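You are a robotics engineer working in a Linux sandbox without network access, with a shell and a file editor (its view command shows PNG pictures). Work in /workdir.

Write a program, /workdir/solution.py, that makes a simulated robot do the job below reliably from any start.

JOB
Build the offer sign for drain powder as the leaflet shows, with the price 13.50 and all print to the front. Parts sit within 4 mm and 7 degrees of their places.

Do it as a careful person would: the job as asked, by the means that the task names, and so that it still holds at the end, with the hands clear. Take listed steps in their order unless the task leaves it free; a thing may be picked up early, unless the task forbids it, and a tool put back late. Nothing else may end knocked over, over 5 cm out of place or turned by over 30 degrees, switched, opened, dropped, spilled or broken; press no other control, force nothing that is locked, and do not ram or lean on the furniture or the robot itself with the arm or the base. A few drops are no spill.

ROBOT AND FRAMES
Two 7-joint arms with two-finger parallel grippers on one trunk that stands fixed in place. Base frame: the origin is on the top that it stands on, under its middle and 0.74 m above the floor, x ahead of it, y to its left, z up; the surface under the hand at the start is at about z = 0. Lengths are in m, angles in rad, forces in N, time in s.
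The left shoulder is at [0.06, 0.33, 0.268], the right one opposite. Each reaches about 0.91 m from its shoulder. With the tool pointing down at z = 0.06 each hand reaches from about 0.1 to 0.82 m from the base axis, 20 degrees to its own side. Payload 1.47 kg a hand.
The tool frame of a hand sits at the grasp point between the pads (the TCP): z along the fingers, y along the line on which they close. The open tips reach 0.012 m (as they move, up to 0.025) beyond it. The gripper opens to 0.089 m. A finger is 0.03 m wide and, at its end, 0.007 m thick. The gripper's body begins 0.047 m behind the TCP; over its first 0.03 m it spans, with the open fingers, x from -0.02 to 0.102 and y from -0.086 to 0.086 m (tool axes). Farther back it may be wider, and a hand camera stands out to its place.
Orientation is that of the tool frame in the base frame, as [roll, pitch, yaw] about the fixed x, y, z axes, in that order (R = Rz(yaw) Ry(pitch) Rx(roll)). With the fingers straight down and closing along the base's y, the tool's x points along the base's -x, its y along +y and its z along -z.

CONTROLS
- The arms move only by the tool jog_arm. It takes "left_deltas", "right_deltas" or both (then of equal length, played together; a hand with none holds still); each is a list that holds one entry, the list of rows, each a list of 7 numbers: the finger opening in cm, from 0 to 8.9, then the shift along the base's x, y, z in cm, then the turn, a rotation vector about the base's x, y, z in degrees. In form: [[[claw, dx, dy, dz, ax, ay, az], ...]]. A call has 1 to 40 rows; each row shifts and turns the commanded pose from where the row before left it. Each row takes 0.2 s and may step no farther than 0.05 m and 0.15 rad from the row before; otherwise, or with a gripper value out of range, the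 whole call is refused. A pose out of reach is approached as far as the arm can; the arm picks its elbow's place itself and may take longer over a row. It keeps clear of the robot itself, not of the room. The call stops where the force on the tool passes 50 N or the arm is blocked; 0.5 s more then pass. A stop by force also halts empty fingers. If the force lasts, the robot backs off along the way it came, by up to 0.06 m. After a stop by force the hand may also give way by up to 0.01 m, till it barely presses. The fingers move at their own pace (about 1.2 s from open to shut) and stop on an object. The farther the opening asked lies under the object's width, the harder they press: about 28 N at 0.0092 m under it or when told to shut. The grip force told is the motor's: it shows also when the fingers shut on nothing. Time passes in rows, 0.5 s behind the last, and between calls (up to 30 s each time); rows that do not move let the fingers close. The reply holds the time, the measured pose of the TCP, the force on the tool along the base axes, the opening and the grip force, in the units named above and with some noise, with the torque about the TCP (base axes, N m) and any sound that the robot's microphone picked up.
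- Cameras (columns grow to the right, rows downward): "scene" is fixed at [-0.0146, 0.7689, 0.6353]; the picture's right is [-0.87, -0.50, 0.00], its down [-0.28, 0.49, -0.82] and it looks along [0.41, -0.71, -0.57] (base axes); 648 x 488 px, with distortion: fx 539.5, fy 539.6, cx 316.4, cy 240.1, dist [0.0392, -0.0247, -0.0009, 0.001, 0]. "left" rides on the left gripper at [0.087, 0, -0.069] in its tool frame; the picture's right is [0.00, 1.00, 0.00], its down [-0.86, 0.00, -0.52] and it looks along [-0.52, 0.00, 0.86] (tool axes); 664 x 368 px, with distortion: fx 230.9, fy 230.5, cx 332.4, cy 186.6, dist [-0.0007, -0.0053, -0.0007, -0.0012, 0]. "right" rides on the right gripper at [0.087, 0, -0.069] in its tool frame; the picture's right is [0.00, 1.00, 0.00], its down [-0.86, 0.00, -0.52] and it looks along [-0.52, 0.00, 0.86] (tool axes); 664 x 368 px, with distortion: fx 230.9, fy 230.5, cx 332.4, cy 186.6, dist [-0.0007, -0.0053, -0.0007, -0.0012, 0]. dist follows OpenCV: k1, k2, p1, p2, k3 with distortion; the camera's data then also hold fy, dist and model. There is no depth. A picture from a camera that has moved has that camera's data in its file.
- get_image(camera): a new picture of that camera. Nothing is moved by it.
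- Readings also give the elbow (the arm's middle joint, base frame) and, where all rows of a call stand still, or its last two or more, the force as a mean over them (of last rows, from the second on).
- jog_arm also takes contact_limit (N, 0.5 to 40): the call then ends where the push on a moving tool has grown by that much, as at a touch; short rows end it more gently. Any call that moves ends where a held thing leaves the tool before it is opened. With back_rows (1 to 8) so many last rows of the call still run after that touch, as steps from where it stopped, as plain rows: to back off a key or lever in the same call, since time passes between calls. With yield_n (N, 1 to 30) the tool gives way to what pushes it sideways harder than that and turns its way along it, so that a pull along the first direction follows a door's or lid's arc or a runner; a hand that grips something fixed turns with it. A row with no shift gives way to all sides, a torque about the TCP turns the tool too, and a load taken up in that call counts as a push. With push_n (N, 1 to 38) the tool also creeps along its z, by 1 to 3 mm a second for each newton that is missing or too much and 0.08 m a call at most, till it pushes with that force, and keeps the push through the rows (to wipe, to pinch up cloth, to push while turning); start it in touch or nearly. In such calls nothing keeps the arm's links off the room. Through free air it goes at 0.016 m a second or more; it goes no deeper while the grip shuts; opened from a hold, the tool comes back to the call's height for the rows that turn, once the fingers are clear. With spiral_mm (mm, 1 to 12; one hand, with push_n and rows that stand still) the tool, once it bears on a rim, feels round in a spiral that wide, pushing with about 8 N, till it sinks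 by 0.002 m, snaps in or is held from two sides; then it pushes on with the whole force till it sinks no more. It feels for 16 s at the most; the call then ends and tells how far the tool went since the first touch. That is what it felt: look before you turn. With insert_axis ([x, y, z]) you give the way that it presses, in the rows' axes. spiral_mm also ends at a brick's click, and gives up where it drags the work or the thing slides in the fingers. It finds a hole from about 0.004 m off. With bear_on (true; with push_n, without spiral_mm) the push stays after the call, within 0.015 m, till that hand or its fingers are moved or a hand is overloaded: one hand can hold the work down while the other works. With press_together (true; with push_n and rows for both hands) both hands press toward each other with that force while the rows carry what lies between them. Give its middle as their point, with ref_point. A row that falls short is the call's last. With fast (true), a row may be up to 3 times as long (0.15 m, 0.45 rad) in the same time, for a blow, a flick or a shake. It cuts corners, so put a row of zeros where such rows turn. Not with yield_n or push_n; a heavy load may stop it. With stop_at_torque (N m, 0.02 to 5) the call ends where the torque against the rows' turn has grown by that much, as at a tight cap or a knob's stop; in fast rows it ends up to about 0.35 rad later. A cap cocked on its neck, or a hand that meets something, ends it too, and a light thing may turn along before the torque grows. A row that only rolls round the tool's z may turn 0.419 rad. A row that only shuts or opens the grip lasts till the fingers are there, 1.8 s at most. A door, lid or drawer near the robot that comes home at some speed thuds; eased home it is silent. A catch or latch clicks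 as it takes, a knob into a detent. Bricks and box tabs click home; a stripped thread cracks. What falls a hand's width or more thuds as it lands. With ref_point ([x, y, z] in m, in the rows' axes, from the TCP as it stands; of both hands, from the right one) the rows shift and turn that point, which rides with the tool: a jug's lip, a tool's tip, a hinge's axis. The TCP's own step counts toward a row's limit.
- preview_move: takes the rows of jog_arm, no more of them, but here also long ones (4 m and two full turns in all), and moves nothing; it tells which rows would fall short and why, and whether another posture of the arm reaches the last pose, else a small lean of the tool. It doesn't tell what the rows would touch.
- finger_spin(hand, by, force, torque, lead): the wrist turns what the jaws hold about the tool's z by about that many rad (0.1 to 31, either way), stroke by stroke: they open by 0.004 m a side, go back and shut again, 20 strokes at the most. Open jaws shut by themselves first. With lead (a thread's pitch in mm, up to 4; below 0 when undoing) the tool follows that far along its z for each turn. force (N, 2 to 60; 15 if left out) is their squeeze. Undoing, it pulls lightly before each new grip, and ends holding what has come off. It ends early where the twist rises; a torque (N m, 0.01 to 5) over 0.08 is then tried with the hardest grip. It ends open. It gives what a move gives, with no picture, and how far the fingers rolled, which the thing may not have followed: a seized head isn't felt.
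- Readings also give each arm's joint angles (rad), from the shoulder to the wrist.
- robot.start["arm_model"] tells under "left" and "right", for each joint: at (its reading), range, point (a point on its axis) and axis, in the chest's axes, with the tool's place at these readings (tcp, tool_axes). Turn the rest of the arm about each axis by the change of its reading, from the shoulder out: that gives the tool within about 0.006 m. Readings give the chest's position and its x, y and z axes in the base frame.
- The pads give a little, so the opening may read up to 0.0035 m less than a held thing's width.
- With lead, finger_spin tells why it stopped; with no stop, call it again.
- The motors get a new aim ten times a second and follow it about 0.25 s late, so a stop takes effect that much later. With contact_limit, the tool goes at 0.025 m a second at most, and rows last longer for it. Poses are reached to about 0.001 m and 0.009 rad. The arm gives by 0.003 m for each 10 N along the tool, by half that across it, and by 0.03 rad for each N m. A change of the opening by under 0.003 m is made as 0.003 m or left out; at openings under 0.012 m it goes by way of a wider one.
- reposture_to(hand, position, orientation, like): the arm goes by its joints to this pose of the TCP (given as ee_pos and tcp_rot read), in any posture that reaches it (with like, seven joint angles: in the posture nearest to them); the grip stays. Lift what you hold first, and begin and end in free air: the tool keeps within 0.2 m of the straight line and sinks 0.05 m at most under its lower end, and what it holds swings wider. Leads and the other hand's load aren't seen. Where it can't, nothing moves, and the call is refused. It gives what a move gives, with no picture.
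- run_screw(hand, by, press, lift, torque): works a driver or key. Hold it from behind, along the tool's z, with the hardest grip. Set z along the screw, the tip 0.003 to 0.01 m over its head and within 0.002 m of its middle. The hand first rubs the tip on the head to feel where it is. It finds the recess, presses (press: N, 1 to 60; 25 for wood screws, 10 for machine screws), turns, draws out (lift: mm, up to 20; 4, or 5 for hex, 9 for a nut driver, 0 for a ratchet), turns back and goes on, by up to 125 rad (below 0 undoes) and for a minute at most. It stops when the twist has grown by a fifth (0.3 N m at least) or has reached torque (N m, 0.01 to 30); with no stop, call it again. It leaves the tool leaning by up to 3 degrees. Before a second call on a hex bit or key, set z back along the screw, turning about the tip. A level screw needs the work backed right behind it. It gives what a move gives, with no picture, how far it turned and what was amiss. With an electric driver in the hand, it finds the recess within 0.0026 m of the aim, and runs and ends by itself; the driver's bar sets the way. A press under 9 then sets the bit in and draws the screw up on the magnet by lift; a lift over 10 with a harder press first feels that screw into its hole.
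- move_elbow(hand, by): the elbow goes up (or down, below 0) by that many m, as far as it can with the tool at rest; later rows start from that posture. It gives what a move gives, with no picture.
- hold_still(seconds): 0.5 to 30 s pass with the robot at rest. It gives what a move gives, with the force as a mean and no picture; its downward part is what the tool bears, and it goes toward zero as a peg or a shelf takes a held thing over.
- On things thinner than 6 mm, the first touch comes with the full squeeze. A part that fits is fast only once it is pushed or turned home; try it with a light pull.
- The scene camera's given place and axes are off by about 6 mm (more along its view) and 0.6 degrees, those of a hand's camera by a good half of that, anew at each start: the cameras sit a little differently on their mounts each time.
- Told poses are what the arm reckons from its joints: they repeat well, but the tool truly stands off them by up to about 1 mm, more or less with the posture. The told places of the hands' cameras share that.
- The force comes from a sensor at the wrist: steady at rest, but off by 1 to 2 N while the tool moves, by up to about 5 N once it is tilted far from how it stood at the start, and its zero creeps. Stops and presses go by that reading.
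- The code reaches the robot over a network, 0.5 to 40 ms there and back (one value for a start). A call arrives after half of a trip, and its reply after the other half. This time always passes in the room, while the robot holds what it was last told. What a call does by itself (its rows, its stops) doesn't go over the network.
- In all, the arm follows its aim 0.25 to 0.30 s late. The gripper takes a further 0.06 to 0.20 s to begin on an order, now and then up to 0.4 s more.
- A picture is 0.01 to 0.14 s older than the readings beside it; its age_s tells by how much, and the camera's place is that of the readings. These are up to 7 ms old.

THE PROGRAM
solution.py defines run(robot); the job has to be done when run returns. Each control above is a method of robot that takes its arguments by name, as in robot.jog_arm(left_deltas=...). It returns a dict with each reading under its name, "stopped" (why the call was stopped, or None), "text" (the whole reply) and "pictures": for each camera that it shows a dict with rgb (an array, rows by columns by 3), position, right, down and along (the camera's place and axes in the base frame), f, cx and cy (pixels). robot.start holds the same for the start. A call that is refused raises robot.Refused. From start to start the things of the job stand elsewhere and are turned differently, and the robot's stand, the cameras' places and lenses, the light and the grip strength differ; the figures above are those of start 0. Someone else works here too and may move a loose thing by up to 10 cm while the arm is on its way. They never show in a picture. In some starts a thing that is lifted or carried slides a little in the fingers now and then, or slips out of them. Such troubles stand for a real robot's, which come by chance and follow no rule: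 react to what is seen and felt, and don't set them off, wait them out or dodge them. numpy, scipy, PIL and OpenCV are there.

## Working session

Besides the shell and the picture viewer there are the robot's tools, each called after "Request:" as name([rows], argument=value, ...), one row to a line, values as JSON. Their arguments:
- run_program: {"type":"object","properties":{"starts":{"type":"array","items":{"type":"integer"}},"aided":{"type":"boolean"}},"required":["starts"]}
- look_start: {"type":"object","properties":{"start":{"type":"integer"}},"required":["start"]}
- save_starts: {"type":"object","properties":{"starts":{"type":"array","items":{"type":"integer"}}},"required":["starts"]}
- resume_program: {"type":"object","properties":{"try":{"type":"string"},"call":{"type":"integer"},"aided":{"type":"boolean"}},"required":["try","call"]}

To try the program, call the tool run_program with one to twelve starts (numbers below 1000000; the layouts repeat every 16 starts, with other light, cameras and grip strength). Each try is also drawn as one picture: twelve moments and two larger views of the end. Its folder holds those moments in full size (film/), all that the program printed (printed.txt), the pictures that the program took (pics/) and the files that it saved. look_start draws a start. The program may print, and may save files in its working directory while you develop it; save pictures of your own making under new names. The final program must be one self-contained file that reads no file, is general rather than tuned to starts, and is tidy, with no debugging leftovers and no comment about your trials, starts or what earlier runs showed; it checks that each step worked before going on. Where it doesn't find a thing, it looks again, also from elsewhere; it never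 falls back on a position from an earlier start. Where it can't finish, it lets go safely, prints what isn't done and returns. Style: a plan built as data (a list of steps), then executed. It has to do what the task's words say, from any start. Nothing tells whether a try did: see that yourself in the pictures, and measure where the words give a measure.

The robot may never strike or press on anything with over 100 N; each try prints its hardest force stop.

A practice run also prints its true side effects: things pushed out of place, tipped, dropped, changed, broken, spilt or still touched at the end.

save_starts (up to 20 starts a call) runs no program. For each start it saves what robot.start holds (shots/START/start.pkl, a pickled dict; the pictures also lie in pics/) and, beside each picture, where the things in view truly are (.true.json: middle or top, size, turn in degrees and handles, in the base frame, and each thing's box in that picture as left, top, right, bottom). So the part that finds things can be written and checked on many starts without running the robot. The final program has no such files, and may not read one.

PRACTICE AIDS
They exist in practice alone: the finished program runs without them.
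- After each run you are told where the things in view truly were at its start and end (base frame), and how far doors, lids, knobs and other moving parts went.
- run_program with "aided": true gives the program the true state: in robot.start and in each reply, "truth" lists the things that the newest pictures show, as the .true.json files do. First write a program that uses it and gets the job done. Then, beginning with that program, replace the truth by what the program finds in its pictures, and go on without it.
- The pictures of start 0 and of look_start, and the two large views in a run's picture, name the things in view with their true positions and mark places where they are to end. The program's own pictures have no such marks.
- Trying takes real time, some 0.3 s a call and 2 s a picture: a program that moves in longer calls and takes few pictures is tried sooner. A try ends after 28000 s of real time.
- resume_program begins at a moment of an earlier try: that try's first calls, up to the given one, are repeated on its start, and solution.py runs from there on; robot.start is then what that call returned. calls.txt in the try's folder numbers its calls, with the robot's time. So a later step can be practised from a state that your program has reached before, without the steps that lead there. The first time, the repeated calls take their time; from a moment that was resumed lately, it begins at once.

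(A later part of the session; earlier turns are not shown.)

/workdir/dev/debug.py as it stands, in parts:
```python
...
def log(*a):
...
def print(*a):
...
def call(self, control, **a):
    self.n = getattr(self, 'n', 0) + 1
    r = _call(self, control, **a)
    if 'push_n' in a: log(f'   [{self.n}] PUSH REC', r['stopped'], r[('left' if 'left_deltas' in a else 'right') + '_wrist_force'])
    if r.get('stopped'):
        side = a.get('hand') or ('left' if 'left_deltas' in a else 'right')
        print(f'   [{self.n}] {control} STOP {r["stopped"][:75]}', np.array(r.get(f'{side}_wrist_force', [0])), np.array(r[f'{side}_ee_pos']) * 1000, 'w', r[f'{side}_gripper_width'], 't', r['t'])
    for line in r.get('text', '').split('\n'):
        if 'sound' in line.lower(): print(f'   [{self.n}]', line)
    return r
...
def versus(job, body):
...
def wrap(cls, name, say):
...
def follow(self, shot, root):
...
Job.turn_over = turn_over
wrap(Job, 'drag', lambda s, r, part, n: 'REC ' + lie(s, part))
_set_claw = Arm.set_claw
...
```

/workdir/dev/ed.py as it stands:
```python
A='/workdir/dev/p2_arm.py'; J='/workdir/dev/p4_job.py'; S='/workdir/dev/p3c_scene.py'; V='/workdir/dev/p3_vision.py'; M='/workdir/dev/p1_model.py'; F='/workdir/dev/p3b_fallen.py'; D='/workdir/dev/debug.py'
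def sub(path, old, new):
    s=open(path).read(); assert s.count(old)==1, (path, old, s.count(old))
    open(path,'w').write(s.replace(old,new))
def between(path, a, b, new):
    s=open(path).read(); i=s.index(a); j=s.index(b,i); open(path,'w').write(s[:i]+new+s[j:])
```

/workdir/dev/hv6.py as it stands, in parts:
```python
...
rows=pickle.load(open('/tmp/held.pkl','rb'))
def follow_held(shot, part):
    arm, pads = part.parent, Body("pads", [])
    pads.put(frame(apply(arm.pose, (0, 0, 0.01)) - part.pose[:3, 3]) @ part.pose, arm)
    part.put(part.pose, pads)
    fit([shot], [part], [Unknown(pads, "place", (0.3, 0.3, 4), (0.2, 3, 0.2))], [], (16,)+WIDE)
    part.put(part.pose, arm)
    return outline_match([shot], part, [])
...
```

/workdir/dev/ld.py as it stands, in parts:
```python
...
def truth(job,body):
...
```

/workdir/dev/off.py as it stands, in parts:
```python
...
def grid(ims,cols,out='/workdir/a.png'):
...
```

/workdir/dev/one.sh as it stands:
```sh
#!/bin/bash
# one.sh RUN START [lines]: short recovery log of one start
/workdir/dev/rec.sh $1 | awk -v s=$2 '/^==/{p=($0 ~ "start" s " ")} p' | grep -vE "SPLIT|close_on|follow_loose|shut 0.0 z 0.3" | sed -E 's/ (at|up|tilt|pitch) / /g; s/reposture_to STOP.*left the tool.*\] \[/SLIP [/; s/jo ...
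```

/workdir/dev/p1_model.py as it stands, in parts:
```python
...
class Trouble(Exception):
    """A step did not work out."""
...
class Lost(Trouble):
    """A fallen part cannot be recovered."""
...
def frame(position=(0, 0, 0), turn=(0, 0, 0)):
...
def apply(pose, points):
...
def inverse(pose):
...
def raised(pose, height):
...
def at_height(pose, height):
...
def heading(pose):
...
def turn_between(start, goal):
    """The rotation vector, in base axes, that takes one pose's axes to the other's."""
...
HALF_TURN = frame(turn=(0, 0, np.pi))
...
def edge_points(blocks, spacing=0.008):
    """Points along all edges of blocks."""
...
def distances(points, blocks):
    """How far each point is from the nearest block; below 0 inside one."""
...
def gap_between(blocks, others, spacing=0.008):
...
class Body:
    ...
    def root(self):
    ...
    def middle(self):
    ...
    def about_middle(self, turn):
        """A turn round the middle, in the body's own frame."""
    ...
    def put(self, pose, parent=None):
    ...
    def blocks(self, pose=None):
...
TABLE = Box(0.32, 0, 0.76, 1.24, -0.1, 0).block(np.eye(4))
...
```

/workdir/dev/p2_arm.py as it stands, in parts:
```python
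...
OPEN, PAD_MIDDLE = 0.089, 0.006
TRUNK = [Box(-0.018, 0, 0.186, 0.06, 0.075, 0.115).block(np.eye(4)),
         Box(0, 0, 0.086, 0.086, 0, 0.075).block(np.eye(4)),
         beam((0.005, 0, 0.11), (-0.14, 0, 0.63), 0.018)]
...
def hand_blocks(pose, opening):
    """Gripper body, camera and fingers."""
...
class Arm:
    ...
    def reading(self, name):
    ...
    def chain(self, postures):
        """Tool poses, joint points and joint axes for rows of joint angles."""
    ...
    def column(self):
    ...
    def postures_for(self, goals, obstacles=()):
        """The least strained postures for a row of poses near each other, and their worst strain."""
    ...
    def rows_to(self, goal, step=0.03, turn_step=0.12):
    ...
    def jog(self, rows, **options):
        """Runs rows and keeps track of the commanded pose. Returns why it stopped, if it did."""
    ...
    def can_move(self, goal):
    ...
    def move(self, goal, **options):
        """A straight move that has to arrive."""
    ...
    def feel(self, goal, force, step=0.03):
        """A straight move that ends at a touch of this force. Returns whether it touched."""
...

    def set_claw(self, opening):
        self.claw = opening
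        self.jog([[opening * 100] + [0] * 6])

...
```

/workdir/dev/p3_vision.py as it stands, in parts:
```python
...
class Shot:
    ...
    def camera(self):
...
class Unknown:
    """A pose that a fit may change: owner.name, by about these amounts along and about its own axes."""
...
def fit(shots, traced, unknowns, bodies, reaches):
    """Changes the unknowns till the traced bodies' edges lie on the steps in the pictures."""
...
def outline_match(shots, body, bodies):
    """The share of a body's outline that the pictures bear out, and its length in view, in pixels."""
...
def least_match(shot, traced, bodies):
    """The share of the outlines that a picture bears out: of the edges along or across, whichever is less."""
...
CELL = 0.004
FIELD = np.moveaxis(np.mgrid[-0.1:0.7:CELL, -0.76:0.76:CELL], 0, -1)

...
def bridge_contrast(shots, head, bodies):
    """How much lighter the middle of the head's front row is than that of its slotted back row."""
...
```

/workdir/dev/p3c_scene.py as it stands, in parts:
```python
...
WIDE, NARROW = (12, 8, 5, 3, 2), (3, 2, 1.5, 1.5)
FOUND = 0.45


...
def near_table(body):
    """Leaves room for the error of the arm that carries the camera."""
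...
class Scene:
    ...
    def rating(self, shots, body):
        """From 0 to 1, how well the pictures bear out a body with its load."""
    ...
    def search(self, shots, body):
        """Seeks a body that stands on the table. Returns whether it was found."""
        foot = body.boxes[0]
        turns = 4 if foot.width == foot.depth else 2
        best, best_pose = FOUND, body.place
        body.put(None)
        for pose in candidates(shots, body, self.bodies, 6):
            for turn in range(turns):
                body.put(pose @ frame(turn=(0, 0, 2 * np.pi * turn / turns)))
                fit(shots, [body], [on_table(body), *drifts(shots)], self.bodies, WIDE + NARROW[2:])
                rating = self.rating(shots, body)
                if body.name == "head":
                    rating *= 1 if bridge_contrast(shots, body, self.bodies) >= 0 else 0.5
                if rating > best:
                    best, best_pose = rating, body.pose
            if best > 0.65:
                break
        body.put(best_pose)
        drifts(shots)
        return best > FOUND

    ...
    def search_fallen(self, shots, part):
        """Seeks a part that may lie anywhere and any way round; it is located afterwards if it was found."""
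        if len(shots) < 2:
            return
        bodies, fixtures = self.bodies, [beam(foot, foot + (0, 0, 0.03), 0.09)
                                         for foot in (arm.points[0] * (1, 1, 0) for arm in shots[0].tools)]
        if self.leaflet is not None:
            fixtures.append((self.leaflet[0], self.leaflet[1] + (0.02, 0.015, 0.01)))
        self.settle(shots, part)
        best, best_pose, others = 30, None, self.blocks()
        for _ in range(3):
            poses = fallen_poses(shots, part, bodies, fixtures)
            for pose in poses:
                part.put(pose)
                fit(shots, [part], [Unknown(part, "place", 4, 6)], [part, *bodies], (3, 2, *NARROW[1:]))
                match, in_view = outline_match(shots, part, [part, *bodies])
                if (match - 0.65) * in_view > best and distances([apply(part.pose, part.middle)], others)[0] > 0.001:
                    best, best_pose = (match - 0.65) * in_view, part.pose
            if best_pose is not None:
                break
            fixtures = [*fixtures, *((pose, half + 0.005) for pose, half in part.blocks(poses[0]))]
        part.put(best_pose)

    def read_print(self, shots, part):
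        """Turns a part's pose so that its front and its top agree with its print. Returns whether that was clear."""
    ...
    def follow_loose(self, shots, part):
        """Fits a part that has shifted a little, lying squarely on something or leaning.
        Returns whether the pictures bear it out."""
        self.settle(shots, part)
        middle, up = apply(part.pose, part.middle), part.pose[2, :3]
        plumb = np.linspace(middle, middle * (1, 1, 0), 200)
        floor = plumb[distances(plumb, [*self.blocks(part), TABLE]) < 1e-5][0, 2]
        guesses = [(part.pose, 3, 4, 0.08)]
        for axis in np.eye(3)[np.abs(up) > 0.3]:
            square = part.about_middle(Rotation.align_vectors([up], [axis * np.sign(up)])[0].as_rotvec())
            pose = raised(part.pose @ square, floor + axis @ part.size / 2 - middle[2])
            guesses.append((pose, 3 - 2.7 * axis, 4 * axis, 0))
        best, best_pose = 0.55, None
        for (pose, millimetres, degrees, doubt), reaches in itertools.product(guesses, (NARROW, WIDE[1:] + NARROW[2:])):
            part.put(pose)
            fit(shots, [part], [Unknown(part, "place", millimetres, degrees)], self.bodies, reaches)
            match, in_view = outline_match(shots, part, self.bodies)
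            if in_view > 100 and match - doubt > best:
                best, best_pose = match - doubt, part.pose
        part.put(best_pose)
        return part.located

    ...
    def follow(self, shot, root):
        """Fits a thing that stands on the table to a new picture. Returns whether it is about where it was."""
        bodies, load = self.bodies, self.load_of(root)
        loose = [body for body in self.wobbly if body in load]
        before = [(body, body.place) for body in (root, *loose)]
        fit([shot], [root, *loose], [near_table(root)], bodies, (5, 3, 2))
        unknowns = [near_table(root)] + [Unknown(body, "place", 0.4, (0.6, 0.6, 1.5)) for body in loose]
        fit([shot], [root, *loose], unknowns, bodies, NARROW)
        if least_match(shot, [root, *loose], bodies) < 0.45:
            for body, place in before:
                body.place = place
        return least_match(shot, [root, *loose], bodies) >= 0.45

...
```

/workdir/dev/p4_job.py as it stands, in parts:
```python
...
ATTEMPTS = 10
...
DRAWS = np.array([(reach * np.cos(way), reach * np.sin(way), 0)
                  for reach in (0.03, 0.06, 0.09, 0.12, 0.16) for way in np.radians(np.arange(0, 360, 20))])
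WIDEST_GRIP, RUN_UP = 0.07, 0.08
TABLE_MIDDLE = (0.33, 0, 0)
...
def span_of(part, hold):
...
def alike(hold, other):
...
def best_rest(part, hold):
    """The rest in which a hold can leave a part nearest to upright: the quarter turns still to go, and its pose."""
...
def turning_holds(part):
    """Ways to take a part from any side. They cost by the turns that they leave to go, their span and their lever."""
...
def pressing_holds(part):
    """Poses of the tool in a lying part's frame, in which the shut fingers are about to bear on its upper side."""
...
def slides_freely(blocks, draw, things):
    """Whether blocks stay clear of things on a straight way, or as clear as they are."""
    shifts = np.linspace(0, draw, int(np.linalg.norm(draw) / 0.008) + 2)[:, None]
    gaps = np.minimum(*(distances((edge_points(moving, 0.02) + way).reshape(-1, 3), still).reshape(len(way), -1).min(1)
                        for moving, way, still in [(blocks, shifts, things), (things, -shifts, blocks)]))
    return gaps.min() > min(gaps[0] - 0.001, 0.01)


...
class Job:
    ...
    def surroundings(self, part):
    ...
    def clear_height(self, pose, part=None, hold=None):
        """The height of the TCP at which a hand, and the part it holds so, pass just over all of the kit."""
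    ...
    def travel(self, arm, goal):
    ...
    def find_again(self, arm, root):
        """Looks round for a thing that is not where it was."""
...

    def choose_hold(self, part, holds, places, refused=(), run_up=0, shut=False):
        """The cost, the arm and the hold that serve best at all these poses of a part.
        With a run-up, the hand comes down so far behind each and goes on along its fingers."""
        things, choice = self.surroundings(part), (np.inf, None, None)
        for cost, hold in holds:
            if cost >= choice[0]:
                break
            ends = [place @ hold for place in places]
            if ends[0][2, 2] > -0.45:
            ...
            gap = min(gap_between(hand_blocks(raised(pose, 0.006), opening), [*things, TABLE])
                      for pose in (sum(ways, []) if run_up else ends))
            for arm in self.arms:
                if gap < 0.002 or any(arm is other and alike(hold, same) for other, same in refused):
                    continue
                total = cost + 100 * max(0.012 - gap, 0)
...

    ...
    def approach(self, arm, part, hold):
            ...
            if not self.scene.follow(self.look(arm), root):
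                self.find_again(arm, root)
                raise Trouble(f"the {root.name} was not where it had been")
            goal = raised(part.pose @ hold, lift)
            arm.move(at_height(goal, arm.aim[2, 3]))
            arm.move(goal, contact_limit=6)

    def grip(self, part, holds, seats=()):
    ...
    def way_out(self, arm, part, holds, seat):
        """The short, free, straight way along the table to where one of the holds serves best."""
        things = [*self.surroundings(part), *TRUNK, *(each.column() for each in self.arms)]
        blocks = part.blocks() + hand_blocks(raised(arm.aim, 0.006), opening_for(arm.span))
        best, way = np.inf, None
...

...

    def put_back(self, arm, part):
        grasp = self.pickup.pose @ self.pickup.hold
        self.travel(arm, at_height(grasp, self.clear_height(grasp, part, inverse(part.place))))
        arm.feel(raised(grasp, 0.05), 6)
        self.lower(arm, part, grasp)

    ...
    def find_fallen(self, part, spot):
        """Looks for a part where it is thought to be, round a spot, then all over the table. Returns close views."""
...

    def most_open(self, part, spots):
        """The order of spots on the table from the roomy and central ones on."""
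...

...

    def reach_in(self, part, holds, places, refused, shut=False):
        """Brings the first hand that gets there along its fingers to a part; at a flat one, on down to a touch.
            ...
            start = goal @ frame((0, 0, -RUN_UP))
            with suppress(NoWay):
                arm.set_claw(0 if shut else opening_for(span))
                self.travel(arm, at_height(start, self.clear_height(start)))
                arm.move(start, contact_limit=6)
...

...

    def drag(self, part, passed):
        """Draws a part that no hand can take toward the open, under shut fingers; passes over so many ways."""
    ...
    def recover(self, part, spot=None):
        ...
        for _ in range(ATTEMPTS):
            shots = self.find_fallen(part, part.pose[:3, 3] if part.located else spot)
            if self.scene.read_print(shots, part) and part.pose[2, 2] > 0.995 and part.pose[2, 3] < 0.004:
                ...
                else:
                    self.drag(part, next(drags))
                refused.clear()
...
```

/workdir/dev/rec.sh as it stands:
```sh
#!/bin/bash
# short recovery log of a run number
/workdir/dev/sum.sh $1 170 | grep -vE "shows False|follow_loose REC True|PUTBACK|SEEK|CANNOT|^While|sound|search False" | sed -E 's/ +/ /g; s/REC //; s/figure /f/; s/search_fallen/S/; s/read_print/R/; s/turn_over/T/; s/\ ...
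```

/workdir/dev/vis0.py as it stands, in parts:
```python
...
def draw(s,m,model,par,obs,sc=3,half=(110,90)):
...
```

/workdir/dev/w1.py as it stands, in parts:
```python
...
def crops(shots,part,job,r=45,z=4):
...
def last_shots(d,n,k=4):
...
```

```bash
cd /workdir; ls runs | tail -1; for s in 66 61; do dev/one.sh 043 $s 42; done
```

```text
043_start70
== 043_start66 3 done; stops 317 graze 0
 [81] shut 0.0029 z 0.0518
 [112] shut 0.012 z 0.1002
 [143] shut 0.0341 z 0.0285
 [143] way_out DRAW [-30 0]
 [146] DOWN [62 -155 20] [62 -155 21] t0 > [63 -155 20] t0
 [155] follow False head by [0 0 0] 0.13 head err [80 -14 -0.3] yaw 0.2 0 |
 [195] shut 0.0341 z 0.0288
 [204] follow_held False 0.63 head err [-0.6 -15 0.2] yaw -0.2 0
 [212] DOWN [-33 -140 19] [-18 -140 20] t0 > [-18 -140 20] t0
 [224] shut 0.0341 z 0.0281
 [374] DOWN [-32 -140 19] [-18 -140 20] t0 > [-18 -140 20] t0
 [386] shut 0.0341 z 0.0282
 [536] DOWN [-31 -140 19] [-18 -140 20] t0 > [-18 -140 20] t0
 [548] shut 0.0341 z 0.0289
 [699] DOWN [-31 -141 19] [-19 -141 20] t0 > [-19 -141 20] t0
 [711] shut 0.0341 z 0.0280
 [862] DOWN [-30 -141 19] [-19 -141 20] t0 > [-19 -141 20] t0
 [874] shut 0.0341 z 0.0283
 [1024] DOWN [-31 -141 19] [-19 -141 20] t0 > [-19 -140 20] t0
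 [1036] shut 0.0341 z 0.0289
 [1187] DOWN [-30 -140 19] [-19 -141 20] t0 > [-19 -141 20] t0
 [1199] shut 0.0341 z 0.0289
 [1349] DOWN [-31 -141 19] [-20 -141 20] t0 > [-20 -141 20] t0
 [1361] shut 0.0341 z 0.0288
 [1511] DOWN [-30 -141 19] [-20 -141 20] t0 > [-20 -141 20] t0
Stopped: it failed 10 times. Not done: fit the head, fit the f1, fit the figure 3, fit the figu
 [253] S head [219 -372 18] [0 0 1] err [0.6 0.7 -1.1] 0/0
 [276] R True 0.46 head [219 -372 19] [0 0 1] err [0.8 0.4 -0.2] 0/0
 [289] NOWAY left [220 -372 234] [-0.2 -0.2 -1] the left arm finds no way: it found no way ther
 [289] NOWAY left [219 -373 217] [-0.2 -0.2 -1] the left arm finds no way: it found no way ther
 [289] NOWAY left [220 -371 182] [-0.2 -0.2 -1] the left arm finds no way: it found no way ther
 [309] shut 0.0339 z 0.0326
 [339] shut 0.0048 z 0.0504
 [404] S NOT FOUND
 [416] S f1 [337 125 50] [-0.8 -0.1 0.6] err [0.5 -6.4 15] 51/90
 [443] R False 0.00 f1 [335 132 34] [-1 0 0] err [-1.6 0 -0.8] 90/90
 [461] T right w5 0 left 1
 [462] shut 0.0099 z 0.0448
 [494] R False 0.00 f1 [338 132 34] [-1 0 0] err [0.1 0.5 -0.4] 90/90
 [514] PUSH stopped in row 6 (right hand): the force on the tool changed by as much as was aske
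 [516] drag f1 [340 135 34] [-1 0 0] err [2.8 3.7 -0.4] 90/90
 [545] R False 0.00 f1 [338 132 34] [-1 0 0] err [0.2 0.8 -0.6] 90/90
 [546] shut 0.0 z 0.2348
 [555] PUSH None [0.2, -0.3, 0.3]
 [557] drag f1 [364 291 34] [-1 0 0] err [7.3 151 13] 90/90
 [591] S f1 [356 140 21] [0.2 1 0] err [-0.3 0.9 0.1] 89/90
 [610] R True 0.31 f1 [357 140 19] [0 -1 0] err [0 0.9 -1.2] 90/90
 [627] T right w66 0 left 1
 [628] shut 0.0659 z 0.0397
 [638] DOWN [220 80 1.6] [220 79 3] t90 > [220 79 3] t90
 [668] R True 0.36 f1 [220 79 2.1] [0 -1 0] err [0.4 0.9 -0.9] 90/90
 [686] T right w34 45 left 0
 [687] shut 0.0339 z 0.0296
 [690] SLIPJ [220 -1.8 266] w 0.0 t 1214
 [704] S f1 [224 26 4.4] [0.3 1 0] err [0.2 0.3 1.4] 90/90
 [733] R True 0.36 f1 [224 27 2.3] [0 -1 0] err [0.5 1 -0.7] 90/90
 [742] T left w34 45 left 0
 [743] shut 0.0339 z 0.0286
 [755] DOWN [220 79 33] [220 79 33] t0 > [220 79 33] t0
 [776] R True 0.34 f1 [220 79 33] [0 0 1] err [0.2 0 0] 0/0
 [798] shut 0.0048 z 0.0464
 [830] shut 0.0048 z 0.0513
 [834] SLIPJ [404 141 250] w 0.0 t 1449
 [872] shut 0.0048 z 0.0509
 [903] shut 0.0048 z 0.0511
 [921] shut 0.0048 z 0.0517
 [952] shut 0.0048 z 0.0508
 [983] shut 0.0029 z 0.0946
```

```bash
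cd /workdir; sed -n '/way_out/,$p' runs/043_start66/log.txt | grep -v "STOP stopped in row" | cut -c1-150 | sed -E 's/ +/ /g' | head -24
```

```text
 [143] way_out DRAW [-30. 0.]
 [146] DOWN REC [ 62.9 -155.1 20.3] [ 62. -155. 21.] t0 > [ 63. -155. 20.] t0
 [146] choose_hold head left shift 0 pitch 0 x -1
 [152] follow True head by [-0.1 0.3 -0.3] 0.95 head err [-0.2 0.2 -0.3] yaw 0.2 tilt 0 |
 [155] follow False head by [0. 0. 0.] 0.13 head err [ 80.8 -14.8 -0.3] yaw 0.2 tilt 0 |
 [172] search True head 0.83 head err [-14.9 -1.4 0. ] yaw 0.2 tilt 0
While fitting the head: the head was not where it had been.
 [172] choose_hold head left shift 0 pitch 0 x 1
 [189] follow True head by [-0.6 1.4 -0.2] 0.59 head err [-15.4 -0. -0.2] yaw 0.1 tilt 0 |
 [192] follow True head by [-0.2 0.2 -0.2] 0.73 head err [-15.6 0.2 -0.4] yaw 0.1 tilt 0 |
 [195] shut 0.0341 z 0.0288
 [195] close_on True w 0.0341
 [196] held head err [-15.6 -0.3 -0.4] yaw 0.3 tilt 0 w 0.0341
 [198] held head err [-15.8 -0.4 -0.5] yaw 0.3 tilt 0 w 0.0341
 [198] follow_held True 0.79 head err [-15.5 -0. -0.5] yaw -0.1 tilt 0
 [198] has_slid False head
 [204] held head err [ -0.6 -15.1 0.2] yaw -0.2 tilt 0 w 0.0341
 [204] follow_held False 0.63 head err [ -0.6 -15.1 0.2] yaw -0.2 tilt 0
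 [212] DOWN REC [ -33.7 -140.4 19.6] [ -18. -140. 20.] t0 > [ -18. -140. 20.] t0
 [212] put_back PUTBACK [ -33.6 -139.8]
While fitting the head: the head had shifted in the fingers.
 [212] choose_hold head left shift 0 pitch 0 x 1
 [218] follow True head by [ 0.1 -0.6 0.2] 0.65 head err [-15.5 -0.5 -0.2] yaw -0.1 tilt 0 |
 [221] follow True head by [-0.2 0.2 -0.3] 0.70 head err [-15.7 -0.2 -0.5] yaw -0.0 tilt 0 |
```

```bash
cd /workdir && cat > /tmp/a.py <<'EOF'
exec(open('/workdir/dev/w1.py').read())
job,shots=last_shots('runs/043_start66',192,5); part=job.kit['head']
print(len(shots),[s.camera[:3,3]*1000 for s in shots])
grid(crops(shots,part,job,100,1)+[],5)
ims=[draw(s,[part],job.scene.bodies,1,None,1.5)[::-1,::-1] for s in shots[1:]]
grid(ims,2)
EOF
python3 /tmp/a.py
```

```text
5 [array([ -22.4, -156. ,  140.4]), array([ 230.8, -158.5,  473. ]), array([-106.1, -153.4,  472.9]), array([-118.6, -142.6,  250.5]), array([-119.4, -140.8,  139.8])]
```

View /workdir/a.png

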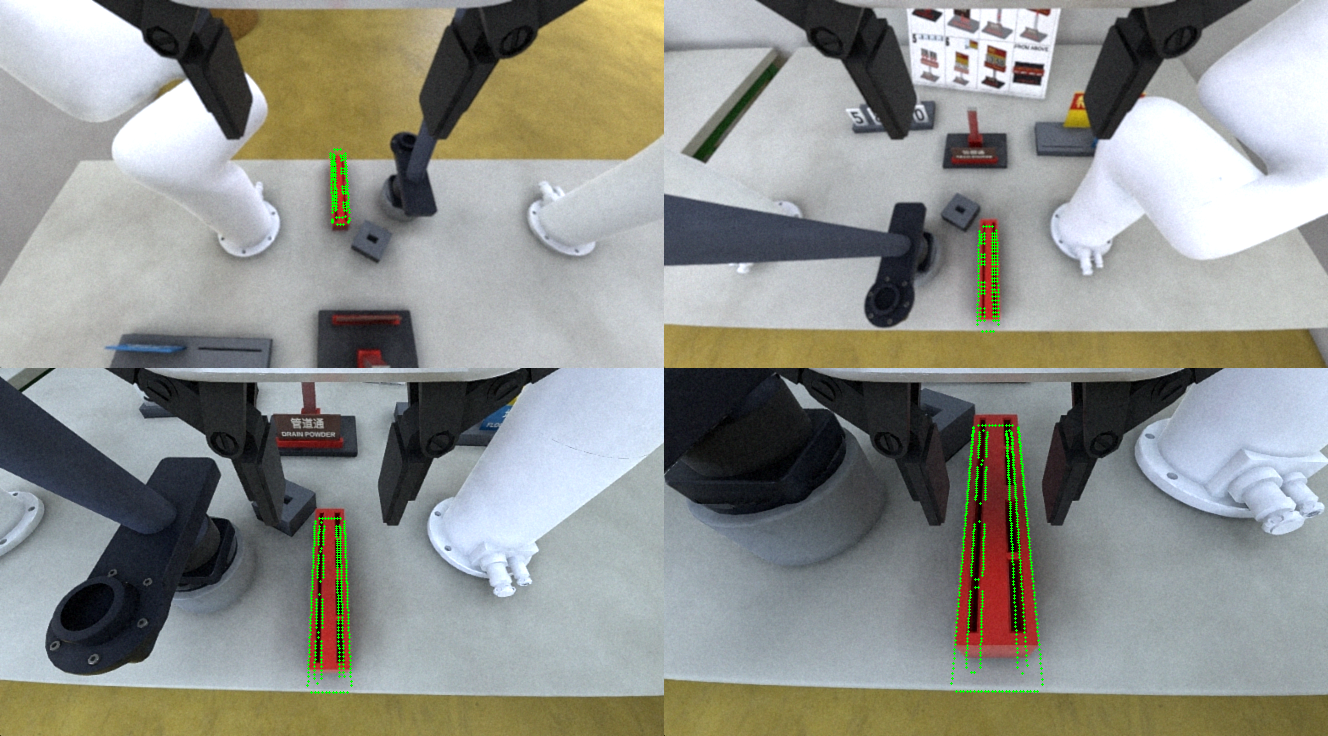

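```bash
cd /workdir && cat > /tmp/a.py <<'EOF'
import re,glob,collections,numpy as np
D=collections.defaultdict(list); S=collections.defaultdict(list)
for f in glob.glob('runs/0[234][039]_start*/log.txt'):
    if '043_start66' in f: continue
    for l in open(f):
        if m:=re.search(r'follow True (.*?) by \[.*?\] (\S+)',l): D[m[1][:8]].append(float(m[2]))
        if m:=re.search(r'search True (.*?) (0\.\d+|1\.00)',l): S[m[1][:8]].append(float(m[2]))
np.set_printoptions(precision=2)
for k,v in D.items(): print('follow',k,len(v),np.percentile(v,[0,2,10,50,90]))
for k,v in S.items(): print('search',k,len(v),np.percentile(v,[0,2,10,50,90]))
EOF
python3 /tmp/a.py;  for s in 62 63 70; do dev/one.sh 043 $s 200 | grep -vE "^ \[[0-9]*\] shut 0.00(48|49|5|29)" > /tmp/l$s; wc -l /tmp/l$s; done; tail -44 /tmp/l62
```

```text
follow figure h 302 [0.57 0.65 0.72 0.91 0.98]
follow card hol 135 [0.52 0.7  0.86 0.95 0.98]
follow base 864 [0.55 0.78 0.88 0.95 0.98]
follow post hol 98 [0.69 0.73 0.79 0.96 0.97]
follow head 108 [0.83 0.93 0.94 0.95 1.  ]
follow figure 1 10 [0.8  0.8  0.8  0.84 0.89]
follow post 2 [0.85 0.85 0.85 0.87 0.89]
search base 62 [0.13 0.17 0.27 0.47 0.66]
search head 41 [0.46 0.49 0.63 0.79 0.92]
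search card hol 31 [0.45 0.5  0.63 0.81 0.86]
search figure h 31 [0.45 0.48 0.57 0.73 0.81]
search post hol 31 [0.54 0.55 0.62 0.75 0.8 ]
49 /tmp/l62
61 /tmp/l63
63 /tmp/l70
 [313] R True 0.27 f3 [289 443 34] [1 0 0] err [-0.5 0.5 -0.4] 90/90
 [321] T left w5 60 left 0
 [327] SLIP [433 264 384] w 0.0 t 536
 [347] S f3 [435 91 4.4] [0.2 1 0] err [0.1 -0.8 1.4] 92/90
 [368] R True 0.33 f3 [435 91 2.2] [0 -1 0] err [0.3 -0.5 -0.8] 90/90
 [387] T right w34 0 left 1
 [388] shut 0.0339 z 0.0250
 [398] DOWN [460 0.2 2.2] [460 0 3] t90 > [460 0 3] t90
 [419] R True 0.33 f3 [459 0.2 2.3] [0 -1 0] err [-0.9 0.2 -0.7] 90/90
 [437] T left w34 45 left 0
 [438] shut 0.0339 z 0.0279
 [440] SLIPJ [459 73 77] w 0.0137 t 757
 [492] S f3 [457 37 3.7] [-0.2 1 0] err [-1.1 0.2 0.7] 91/90
 [520] R True 0.32 f3 [458 36 3.1] [0.2 -1 0] err [-0.9 -0.1 0.1] 90/90
 [529] T left w34 60 left 0
 [530] shut 0.0 z 0.0291
 [574] S f3 [440 118 4] [-0.2 1 0] err [-0.3 -0.3 1] 91/90
 [595] R True 0.30 f3 [440 118 4] [0.2 -1 0] err [-0.6 -0.9 1] 91/90
 [604] T left w34 28 left 1
 [605] shut 0.0 z 0.0323
 [649] S f3 [463 115 3.7] [0.1 1 -0.1] err [-0.3 -0.6 0.7] 93/90
 [670] R True 0.33 f3 [463 115 2.2] [0 -1 0] err [-0.2 -0.3 -0.8] 90/90
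 [689] T right w34 0 left 1
 [690] shut 0.0339 z 0.0249
 [692] SLIPJ [463 116 72] w 0.0 t 1184
 [725] R True 0.32 f3 [463 115 1.6] [0 -1 0] err [0 0.1 -1.4] 90/90
 [743] T right w34 1 left 1
 [744] shut 0.0339 z 0.0252
 [747] SLIPJ [464 115 207] w 0.0 t 1296
 [777] S f3 [460 113 3.5] [0.1 1 0] err [-0.1 -0.4 0.5] 90/90
 [798] R True 0.32 f3 [461 113 2] [0 -1 0] err [0.1 -0.4 -1] 90/90
 [807] T left w34 0 left 1
 [808] shut 0.0339 z 0.0246
 [818] DOWN [460 0.1 2] [461 0 3] t90 > [461 0 3] t90
 [847] R True 0.34 f3 [459 0.5 2.5] [0 -1 0] err [-1.1 0.5 -0.5] 90/90
 [865] T left w34 45 left 0
 [866] shut 0.0339 z 0.0278
 [876] DOWN [460 0 33] [460 -2 33] t4 > [460 29 3] t90
 [926] S f3 [459 28 5] [0.2 1 0.1] err [-0.5 -0.1 2] 86/90
 [954] R False 0.00 f3 [460 28 2.3] [0 1 0] err [0.3 -0.6 -0.7] 90/90
 [973] T right w34 0 left 1
 [974] shut 0.0339 z 0.0248
 [984] DOWN [460 0.7 2.7] [460 0 3] t90 > [459 0 3] t90
Stopped: the f3 has fallen and no hand gets it upright. Not done: fit the figure 3, fit the fig
```

```bash
cd /workdir && sed -E 's/ err \[[^]]*\]//' /tmp/l63 | cut -c1-70 | tail -48;  sed -E 's/ err \[[^]]*\]//' /tmp/l70 | cut -c1-70 | tail -42
```

```text
 [335] R True 0.00 post [220 239 60] [0 0 1] 0/0
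 [355] shut 0.012 z 0.0954
 [398] shut 0.034 z 0.0334
 [398] way_out DRAW [56 20]
 [401] DOWN [234 -285 19] [234 -285 20] t0 > [234 -285 20] t0
 [421] shut 0.034 z 0.0282
 [516] S NOT FOUND
 [528] S f1 [483 591 20] [-1 0.3 0] 91/90
 [567] S f1 [409 212 36] [-1 -0.1 0.2] 77/90
 [594] R False 0.00 f1 [407 212 34] [-1 0 0] 90/90
 [602] T left w66 45 left 1
 [603] shut 0.0271 z 0.0455
 [627] R False 0.00 f1 [407 212 34] [-1 0 0] 90/90
 [635] T left w66 45 left 1
 [636] shut 0.0271 z 0.0452
 [660] R False 0.00 f1 [407 212 34] [-1 0 0] 90/90
 [668] T left w66 30 left 1
 [669] SLIPJ [436 215 46] w 0.0269 t 1232
 [669] shut 0.0269 z 0.0466
 [692] R False 0.00 f1 [408 212 34] [-1 0 0] 90/90
 [700] T left w66 30 left 1
 [701] SLIPJ [436 213 46] w 0.0265 t 1286
 [701] shut 0.0265 z 0.0466
 [724] R False 0.00 f1 [407 212 34] [-1 0 0] 90/90
 [725] shut 0.0 z 0.2355
 [734] PUSH None [0.0, 0.1, 0.2]
 [736] drag f1 [433 371 34] [-1 0 0] 90/90
 [769] S NOT FOUND
 [781] S NOT FOUND
 [793] S NOT FOUND
 [805] S f1 [412 215 22] [-1 -0.1 -0.2] 99/90
 [824] R False 0.00 f1 [407 212 28] [-1 0 0] 87/90
 [843] PUSH None [6.0, -0.7, 3.6]
 [846] drag f1 [252 213 28] [-1 0 0] 87/90
 [891] S f1 [265 217 35] [-1 -0.2 0] 90/90
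 [911] R False 0.00 f1 [264 218 34] [-1 0.2 0] 90/90
 [919] T left w5 33 left 0
 [920] shut 0.0124 z 0.0619
 [943] R False 0.00 f1 [267 220 33] [-1 0.2 0] 89/90
 [959] T right w5 32 left 0
 [960] shut 0.012 z 0.0515
 [993] R False 0.00 f1 [270 222 34] [-1 -0.3 0] 90/90
 [1010] T right w5 16 left 1
 [1011] shut 0.0129 z 0.0487
 [1045] R False 0.00 f1 [270 224 17] [-1 0 0] 90/90
 [1062] T right w5 0 left 1
 [1063] shut 0.0097 z 0.0430
Stopped: the f1 has fallen and no hand gets it upright. Not done: fit 
 [570] R True 0.36 f1 [220 -120 33] [0 0 1] 0/0
 [679] S f3 [233 375 5.1] [-0.2 1 0.1] 86/90
 [699] R True 0.33 f3 [233 377 2.2] [0 -1 0] 90/90
 [700] shut 0.0 z 0.2539
 [709] PUSH None [0.5, 0.1, 3.4]
 [711] drag f3 [148 408 2.2] [0 -1 0] 90/90
 [729] R True 0.30 f3 [149 408 4.3] [-0.1 -1 0] 90/90
 [730] shut 0.0 z 0.2542
 [739] PUSH None [-0.5, 1.9, 4.3]
 [741] drag f3 [154 379 4.3] [-0.1 -1 0] 90/90
 [758] R True 0.31 f3 [155 379 3.4] [-0.2 -1 0] 90/90
 [759] shut 0.0 z 0.2541
 [768] PUSH None [-0.4, 1.4, 3.7]
 [770] drag f3 [161 350 3.4] [-0.2 -1 0] 90/90
 [787] R True 0.32 f3 [160 350 3.4] [-0.1 -1 0] 90/90
 [788] shut 0.0 z 0.2545
 [796] PUSH None [0.7, -2.7, 4.8]
 [798] drag f3 [156 379 3.4] [-0.1 -1 0] 90/90
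 [825] S f3 [191 393 2.6] [-0.1 1 0] 90/90
 [842] R True 0.31 f3 [191 393 2.2] [0 -1 0] 90/90
 [877] R True 0.31 f3 [191 392 4.5] [-0.1 -1 0] 90/90
 [894] T right w34 45 left 1
 [895] shut 0.0 z 0.0320
 [934] S f3 [208 408 2.6] [-0.1 1 0] 90/90
 [950] R True 0.34 f3 [208 408 3.9] [-0.1 -1 0] 91/90
 [959] T left w66 19 left 1
 [960] shut 0.0661 z 0.0241
 [971] DOWN [220 -120 6.1] [221 -120 5] t89 > [221 -120 3] t90
 [1001] R True 0.34 f3 [221 -119 2.6] [0 -1 0] 90/90
 [1020] T left w34 45 left 0
 [1021] shut 0.034 z 0.0282
 [1032] DOWN [380 -0.8 32] [381 0 33] t0 > [381 -36 3] t90
 [1082] S f3 [381 -35 4.2] [-0.2 1 0] 90/90
 [1103] R True 0.32 f3 [381 -35 2.5] [0 -1 0] 90/90
 [1122] T left w34 0 left 1
 [1123] shut 0.034 z 0.0248
 [1133] DOWN [220 -120 2.7] [219 -120 3] t90 > [219 -120 3] t90
 [1163] R True 0.34 f3 [219 -119 2.5] [0 -1 0] 90/90
 [1182] T left w34 45 left 0
 [1183] shut 0.034 z 0.0282
 [1194] DOWN [380 -0.5 31] [380 0 33] t0 > [380 0 33] t1
Stopped: the f3 has fallen and no hand gets it upright. Not done: fit 
```

```bash
cd /workdir && grep -n "HALF_TURN" dev/p*.py | cut -c1-80; cat > /tmp/e.py <<'EOF'
exec(open('/workdir/dev/ed.py').read())
# head search and follow
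sub(V,"np.mgrid[-0.1:0.7:CELL,","np.mgrid[-0.16:0.7:CELL,")
sub(S,'''        turns = 4 if foot.width == foot.depth else 2
''','''        yaws = np.radians(np.arange(0, 360, 90 if foot.width == foot.depth else 180))
        shifts = (0, 0.012, -0.012) if body.name == "head" else (0,)
''')
sub(S,'''            for turn in range(turns):
                body.put(pose @ frame(turn=(0, 0, 2 * np.pi * turn / turns)))
''','''            for yaw, shift in itertools.product(yaws, shifts):
                body.put(pose @ frame((shift, 0, 0), (0, 0, yaw)))
''')
between(S,"        before = [(body, body.place) for body in (root, *loose)]","    def follow_held(",'''        traced = [root, *loose]
        best, before = 0.45, [body.place for body in traced]
        found = before
        for shift in NUDGES:
            for body, place in zip(traced, [before[0] @ frame(shift), *before[1:]]):
                body.place = place
            fit([shot], traced, [near_table(root)], bodies, (5, 3, 2))
            unknowns = [near_table(root)] + [Unknown(body, "place", 0.4, (0.6, 0.6, 1.5)) for body in loose]
            fit([shot], traced, unknowns, bodies, NARROW)
            match = least_match(shot, traced, bodies) - 0.18 * shift.any()
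            if match > best:
                best, found = match, [body.place for body in traced]
            if best > 0.75:
                break
        for body, place in zip(traced, found):
            body.place = place
        if least_match(shot, traced, bodies) < 0.45:
            return False
        if root.name == "head" and bridge_contrast([shot], root, bodies) < -0.3:
            root.place = root.place @ HALF_TURN
        return True

''')
sub(S,"FOUND = 0.45\n","NUDGES = np.array([(0, 0, 0), (8, 0, 0), (-8, 0, 0), (16, 0, 0), (-16, 0, 0), (0, 8, 0), (0, -8, 0)]) / 1000\nFOUND = 0.45\n")
sub(J,'''                self.find_again(arm, root)
                raise Trouble(f"the {root.name} was not where it had been")
            goal = raised(part.pose @ hold, lift)
''','''                self.find_again(arm, root)
                raise Trouble(f"the {root.name} was not where it had been")
            if not alike(part.pose @ hold, grasp):
                raise Trouble(f"the {root.name} stands otherwise than it seemed")
            goal = raised(part.pose @ hold, lift)
''')
# lying flat is likelier than leaning on nothing
between(S,"        guesses = [(part.pose, 3, 4, 0.08)]","        part.put(best_pose)\n        return part.located",'''        guesses = [(part.pose, 3, 4, True)]
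        for axis in np.eye(3)[np.abs(up) > 0.3]:
            square = part.about_middle(Rotation.align_vectors([up], [axis * np.sign(up)])[0].as_rotvec())
            pose = raised(part.pose @ square, floor + axis @ part.size / 2 - middle[2])
            guesses.append((pose, 3 - 2.7 * axis, 4 * axis, False))
        best, best_pose = 0.55, None
        for (pose, *spreads, leaning), reaches in itertools.product(guesses, (NARROW, WIDE[1:] + NARROW[2:])):
            part.put(pose)
            fit(shots, [part], [Unknown(part, "place", *spreads)], self.bodies, reaches)
            match, in_view = outline_match(shots, part, self.bodies)
            if leaning:
                sunk = -min(gap_between(part.blocks(), things), edge_points(part.blocks(), 1)[:, 2].min()) - 0.001
                match -= 0.08 + 40 * max(sunk, 0) + 0.2 * (gap_between(part.blocks(), things) > 0.004)
            if in_view > 100 and match > best:
                best, best_pose = match, part.pose
''')
sub(S,'''        middle, up = apply(part.pose, part.middle), part.pose[2, :3]
''','''        middle, up, things = apply(part.pose, part.middle), part.pose[2, :3], self.blocks(part)
''')
sub(S,"distances(plumb, [*self.blocks(part), TABLE])","distances(plumb, [*things, TABLE])")
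# holds: room for the closed fingers too
sub(J,'''                      for pose in (sum(ways, []) if run_up else ends))
''','''                      for pose in (sum(ways, []) if run_up else ends))
            if run_up and not shut:
                gap = min(gap, gap_between(hand_blocks(raised(ends[0], 0.006), span_of(part, hold)), things) + 0.002)
''')
sub(J,"    return gaps.min() > min(gaps[0] - 0.001, 0.01)","    return gaps[1:].min() > np.clip(gaps[0] - 0.001, -0.001, 0.01)")
between(J,"    def most_open(","    def reach_in(",'''    def fixtures(self, part):
        return [*self.surroundings(part), *TRUNK, *(arm.column() for arm in self.arms)]

    def most_open(self, part, spots):
        """The order of spots on the table from the roomy, central and near ones on."""
        room = np.minimum(distances(spots, self.fixtures(part)), 0.12)
        remote = sum(np.linalg.norm((spots - spot)[:, :2], axis=1) for spot in (TABLE_MIDDLE, part.pose[:3, 3]))
        return np.argsort(0.15 * remote - room)

    def open_places(self, arm, part, hold, holds):
        """Poses in the open, in the best rest, where an arm can set a part down and one of the holds takes it on."""
        turns, rest = best_rest(part, hold)
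        spots, things = np.mgrid[0.22:0.55:0.04, -0.44:0.45:0.04, 0:1].reshape(3, -1).T, self.surroundings(part)
        for spot in spots[self.most_open(part, spots)[:60:3]]:
            places = [frame(spot, (0, 0, yaw)) @ rest for yaw in np.radians(np.arange(0, 360, 45))]
            for place in sorted(places, key=lambda each: np.linalg.norm(turn_between(part.pose, each))):
                if (gap_between(part.blocks(place), things) > 0.03
                        and self.choose_hold(part, [(0, hold)], [place], [(arm.other, hold)])[0] < 3
                        and self.choose_hold(part, holds, [place], (), RUN_UP, limit=10 * max(turns, 1) - 1)[1]):
                    yield place

    def glide(self, arm, part, goal):
        """Carries a part straight to over a pose of the hand, as low as things allow. Returns whether it could."""
        start, things = arm.aim, self.surroundings(part)
        shift, turn = (goal - start)[:3, 3] * (1, 1, 0), turn_between(start, goal)
        line = [frame(start[:3, 3] + share * shift, share * turn) @ frame(-start[:3, 3]) @ start
                for share in np.linspace(0, 1, 16)]
        for lift in (0, 0.03, 0.06, 0.1):
            way = [raised(pose, lift) for pose in line]
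            loads = (hand_blocks(pose, arm.width) + part.blocks(pose @ part.place) for pose in way)
            if (all(gap_between(load, [*things, TABLE], 0.02) > 0.015 for load in loads)
                    and np.isfinite(arm.postures_for(way, things)[1])):
                arm.move(way[0])
                if arm.can_move(way[-1]):
                    arm.move(way[-1])
                    return True
        return False

''')
sub(J,"    def choose_hold(self, part, holds, places, refused=(), run_up=0, shut=False):","    def choose_hold(self, part, holds, places, refused=(), run_up=0, shut=False, limit=np.inf):")
sub(J,"self.surroundings(part), (np.inf, None, None)","self.surroundings(part), (limit, None, None)")
sub(J,"        things = [*self.surroundings(part), *TRUNK, *(each.column() for each in self.arms)]\n","        things = self.fixtures(part)\n")
sub(J,'''            with suppress(NoWay):
                return self.put_back(arm, part)
''','''            with suppress(NoWay):
                return self.put_back(arm, part, low=True)
''')
sub(J,'''    def put_back(self, arm, part):
        grasp = self.pickup.pose @ self.pickup.hold
        self.travel(arm, at_height(grasp, self.clear_height(grasp, part, inverse(part.place))))
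        arm.feel(raised(grasp, 0.05), 6)
''','''    def put_back(self, arm, part, low=False):
        grasp = self.pickup.pose @ self.pickup.hold
        if not (low and self.glide(arm, part, grasp)):
            self.travel(arm, at_height(grasp, self.clear_height(grasp, part, inverse(part.place))))
        arm.feel(at_height(grasp, min(grasp[2, 3] + 0.05, arm.aim[2, 3])), 6)
''')
between(J,"    def drag(","            shots = self.find_fallen(",'''    def drag(self, part, holds, passed):
        """Draws a part that no hand can take to where one can, under shut fingers; passes over so many ways."""
        things, presses, refused = self.fixtures(part), pressing_holds(part), []
        draws = [draw for draw in DRAWS[self.most_open(part, apply(part.pose, part.middle) + DRAWS)]
                 if slides_freely(part.blocks(raised(part.pose, 0.004)), draw, things)]
        draws = np.roll(draws, -passed, axis=0)
        useful = (draw for draw in draws[:20:2] if self.choose_hold(part, holds, [frame(draw) @ part.pose], (), RUN_UP)[1])
        for draw in itertools.chain(useful, draws):
            if reached := self.reach_in(part, presses, [part.pose, frame(draw) @ part.pose], refused, shut=True):
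                arm = reached[0]
                part.put(frame(arm.rub(draw)) @ part.pose)
                arm.move(arm.aim @ frame((0, 0, -RUN_UP)), contact_limit=12)
                return arm.set_claw(OPEN)
        raise Lost(f"the {part.name} has fallen out of reach")

    def recover(self, part, spot=None):
        """Finds a fallen part and, a quarter turn at a time, stands it upright on the table."""
        holds, refused, drags = turning_holds(part), [], itertools.count()
        for _ in range(3 * ATTEMPTS):
''')
sub(J,"self.drag(part, next(drags))","self.drag(part, holds, next(drags))")
sub(A,'''    def set_claw(self, opening):''','''    def rub(self, draw):
        """Draws the tips, bearing down lightly, till they slip off or what is under them jams. Returns how far."""
        start, force, steps = self.pose, self.reading("wrist_force"), int(np.linalg.norm(draw) / 0.012) + 1
        for step in [0] + [1] * steps:
            self.jog(self.rows_to(frame(step * draw / steps) @ self.aim, 0.004) * (3 - 2 * step), push_n=3, insert_axis=[0, 0, -1])
            if np.linalg.norm((self.reading("wrist_force") - force)[:2]) > 3.5 or (start - self.pose)[2, 3] > 0.003:
                break
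        return (self.pose - start)[:3, 3] * (1, 1, 0)

    def set_claw(self, opening):''')
sub(D,"wrap(Job, 'drag', lambda s, r, part, n:","wrap(Arm, 'rub', lambda s, r, d: f'REC {d * 1000} {r * 1000} {s.reading(\"wrist_force\")}')\nwrap(Job, 'glide', lambda s, r, *a: f'REC {r}')\nwrap(Job, 'drag', lambda s, r, part, h, n:")
between(D,"    if 'push_n' in a:","    if r.get('stopped'):","")
sub(D,"def put_back_","def put_back_") if False else None
EOF
python3 /tmp/e.py; cat > /tmp/a.py <<'EOF'
exec(open('/workdir/dev/w1.py').read())
import time
job,shots=last_shots('runs/043_start66',172,2); part=job.kit['head']
t0=time.time(); print(job.scene.search(shots,part),job.scene.rating(shots,part),versus(job,part),np.degrees(heading(part.pose)),time.time()-t0)
for n in (189,192):
    job,shots=last_shots('runs/043_start66',n,1); part=job.kit['head']; h=np.degrees(heading(part.pose))
    print(job.scene.follow(shots[0],part),least_match(shots[0],[part],job.scene.bodies),versus(job,part),h,np.degrees(heading(part.pose)),bridge_contrast(shots,part,job.scene.bodies))
for d,n,name in [('62',520,'figure 3'),('62',595,'figure 3'),('70',729,'figure 3'),('70',877,'figure 3'),('70',950,'figure 3'),('61',443,'figure 1'),('63',594,'figure 1'),('63',911,'figure 1'),('70',699,'figure 3')]:
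    job,shots=last_shots('runs/043_start'+d,n); part=job.kit[name]; t0=time.time()
    r=job.scene.follow_loose(shots,part); job.scene.read_print(shots,part)
    c,arm,hold=job.choose_hold(part,turning_holds(part),[part.pose],(),RUN_UP)
    print(d,n,r,part.pose[2,:3],(apply(part.pose,part.middle)-truth(job,part)['centre'])*1000,arm and (arm.side,round(span_of(part,hold)*1000),round(np.degrees(np.arccos(min(1,-(part.pose@hold)[2,2])))),best_rest(part,hold)[0]),round(time.time()-t0))
EOF
python3 /tmp/a.py
```

```text
dev/p1_model.py:74:HALF_TURN = frame(turn=(0, 0, np.pi))
dev/probe2.py:70:HALF_TURN = frame(turn=(0, 0, np.pi))
True 0.8678458163024544 head err [ 0.2 -1.3 -0. ] yaw 0.2 tilt 0 1.1940164299176415 10.133611917495728
True 0.5882575131411645 head err [-15.4  -0.   -0.2] yaw 0.1 tilt 0 -178.79547994641356 -178.8980158865012 0.3363598
True 0.9681137792829463 head err [ 0.2  0.4 -0.4] yaw 0.1 tilt 0 -178.8980158865012 1.0813643413302567 1.6264522
62 520 True [ 0. -1. -0.] [-0.2 -0.3 -0.7] ('left', 34, 45, 0) 4
62 595 True [ 0. -1. -0.] [-0.4 -0.7 -0.7] ('left', 34, 45, 0) 4Traceback (most recent call last):
  File "/tmp/a.py", line 10, in <module>
    r=job.scene.follow_loose(shots,part); job.scene.read_print(shots,part)
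                                          ~~~~~~~~~~~~~~~~~~~~^^^^^^^^^^^^
  File "sol", line 1153, in read_print
ValueError: matmul: Input operand 0 does not have enough dimensions (has 0, gufunc core with signature (n?,k),(k,m?)->(n?,m?) requires 1)
```

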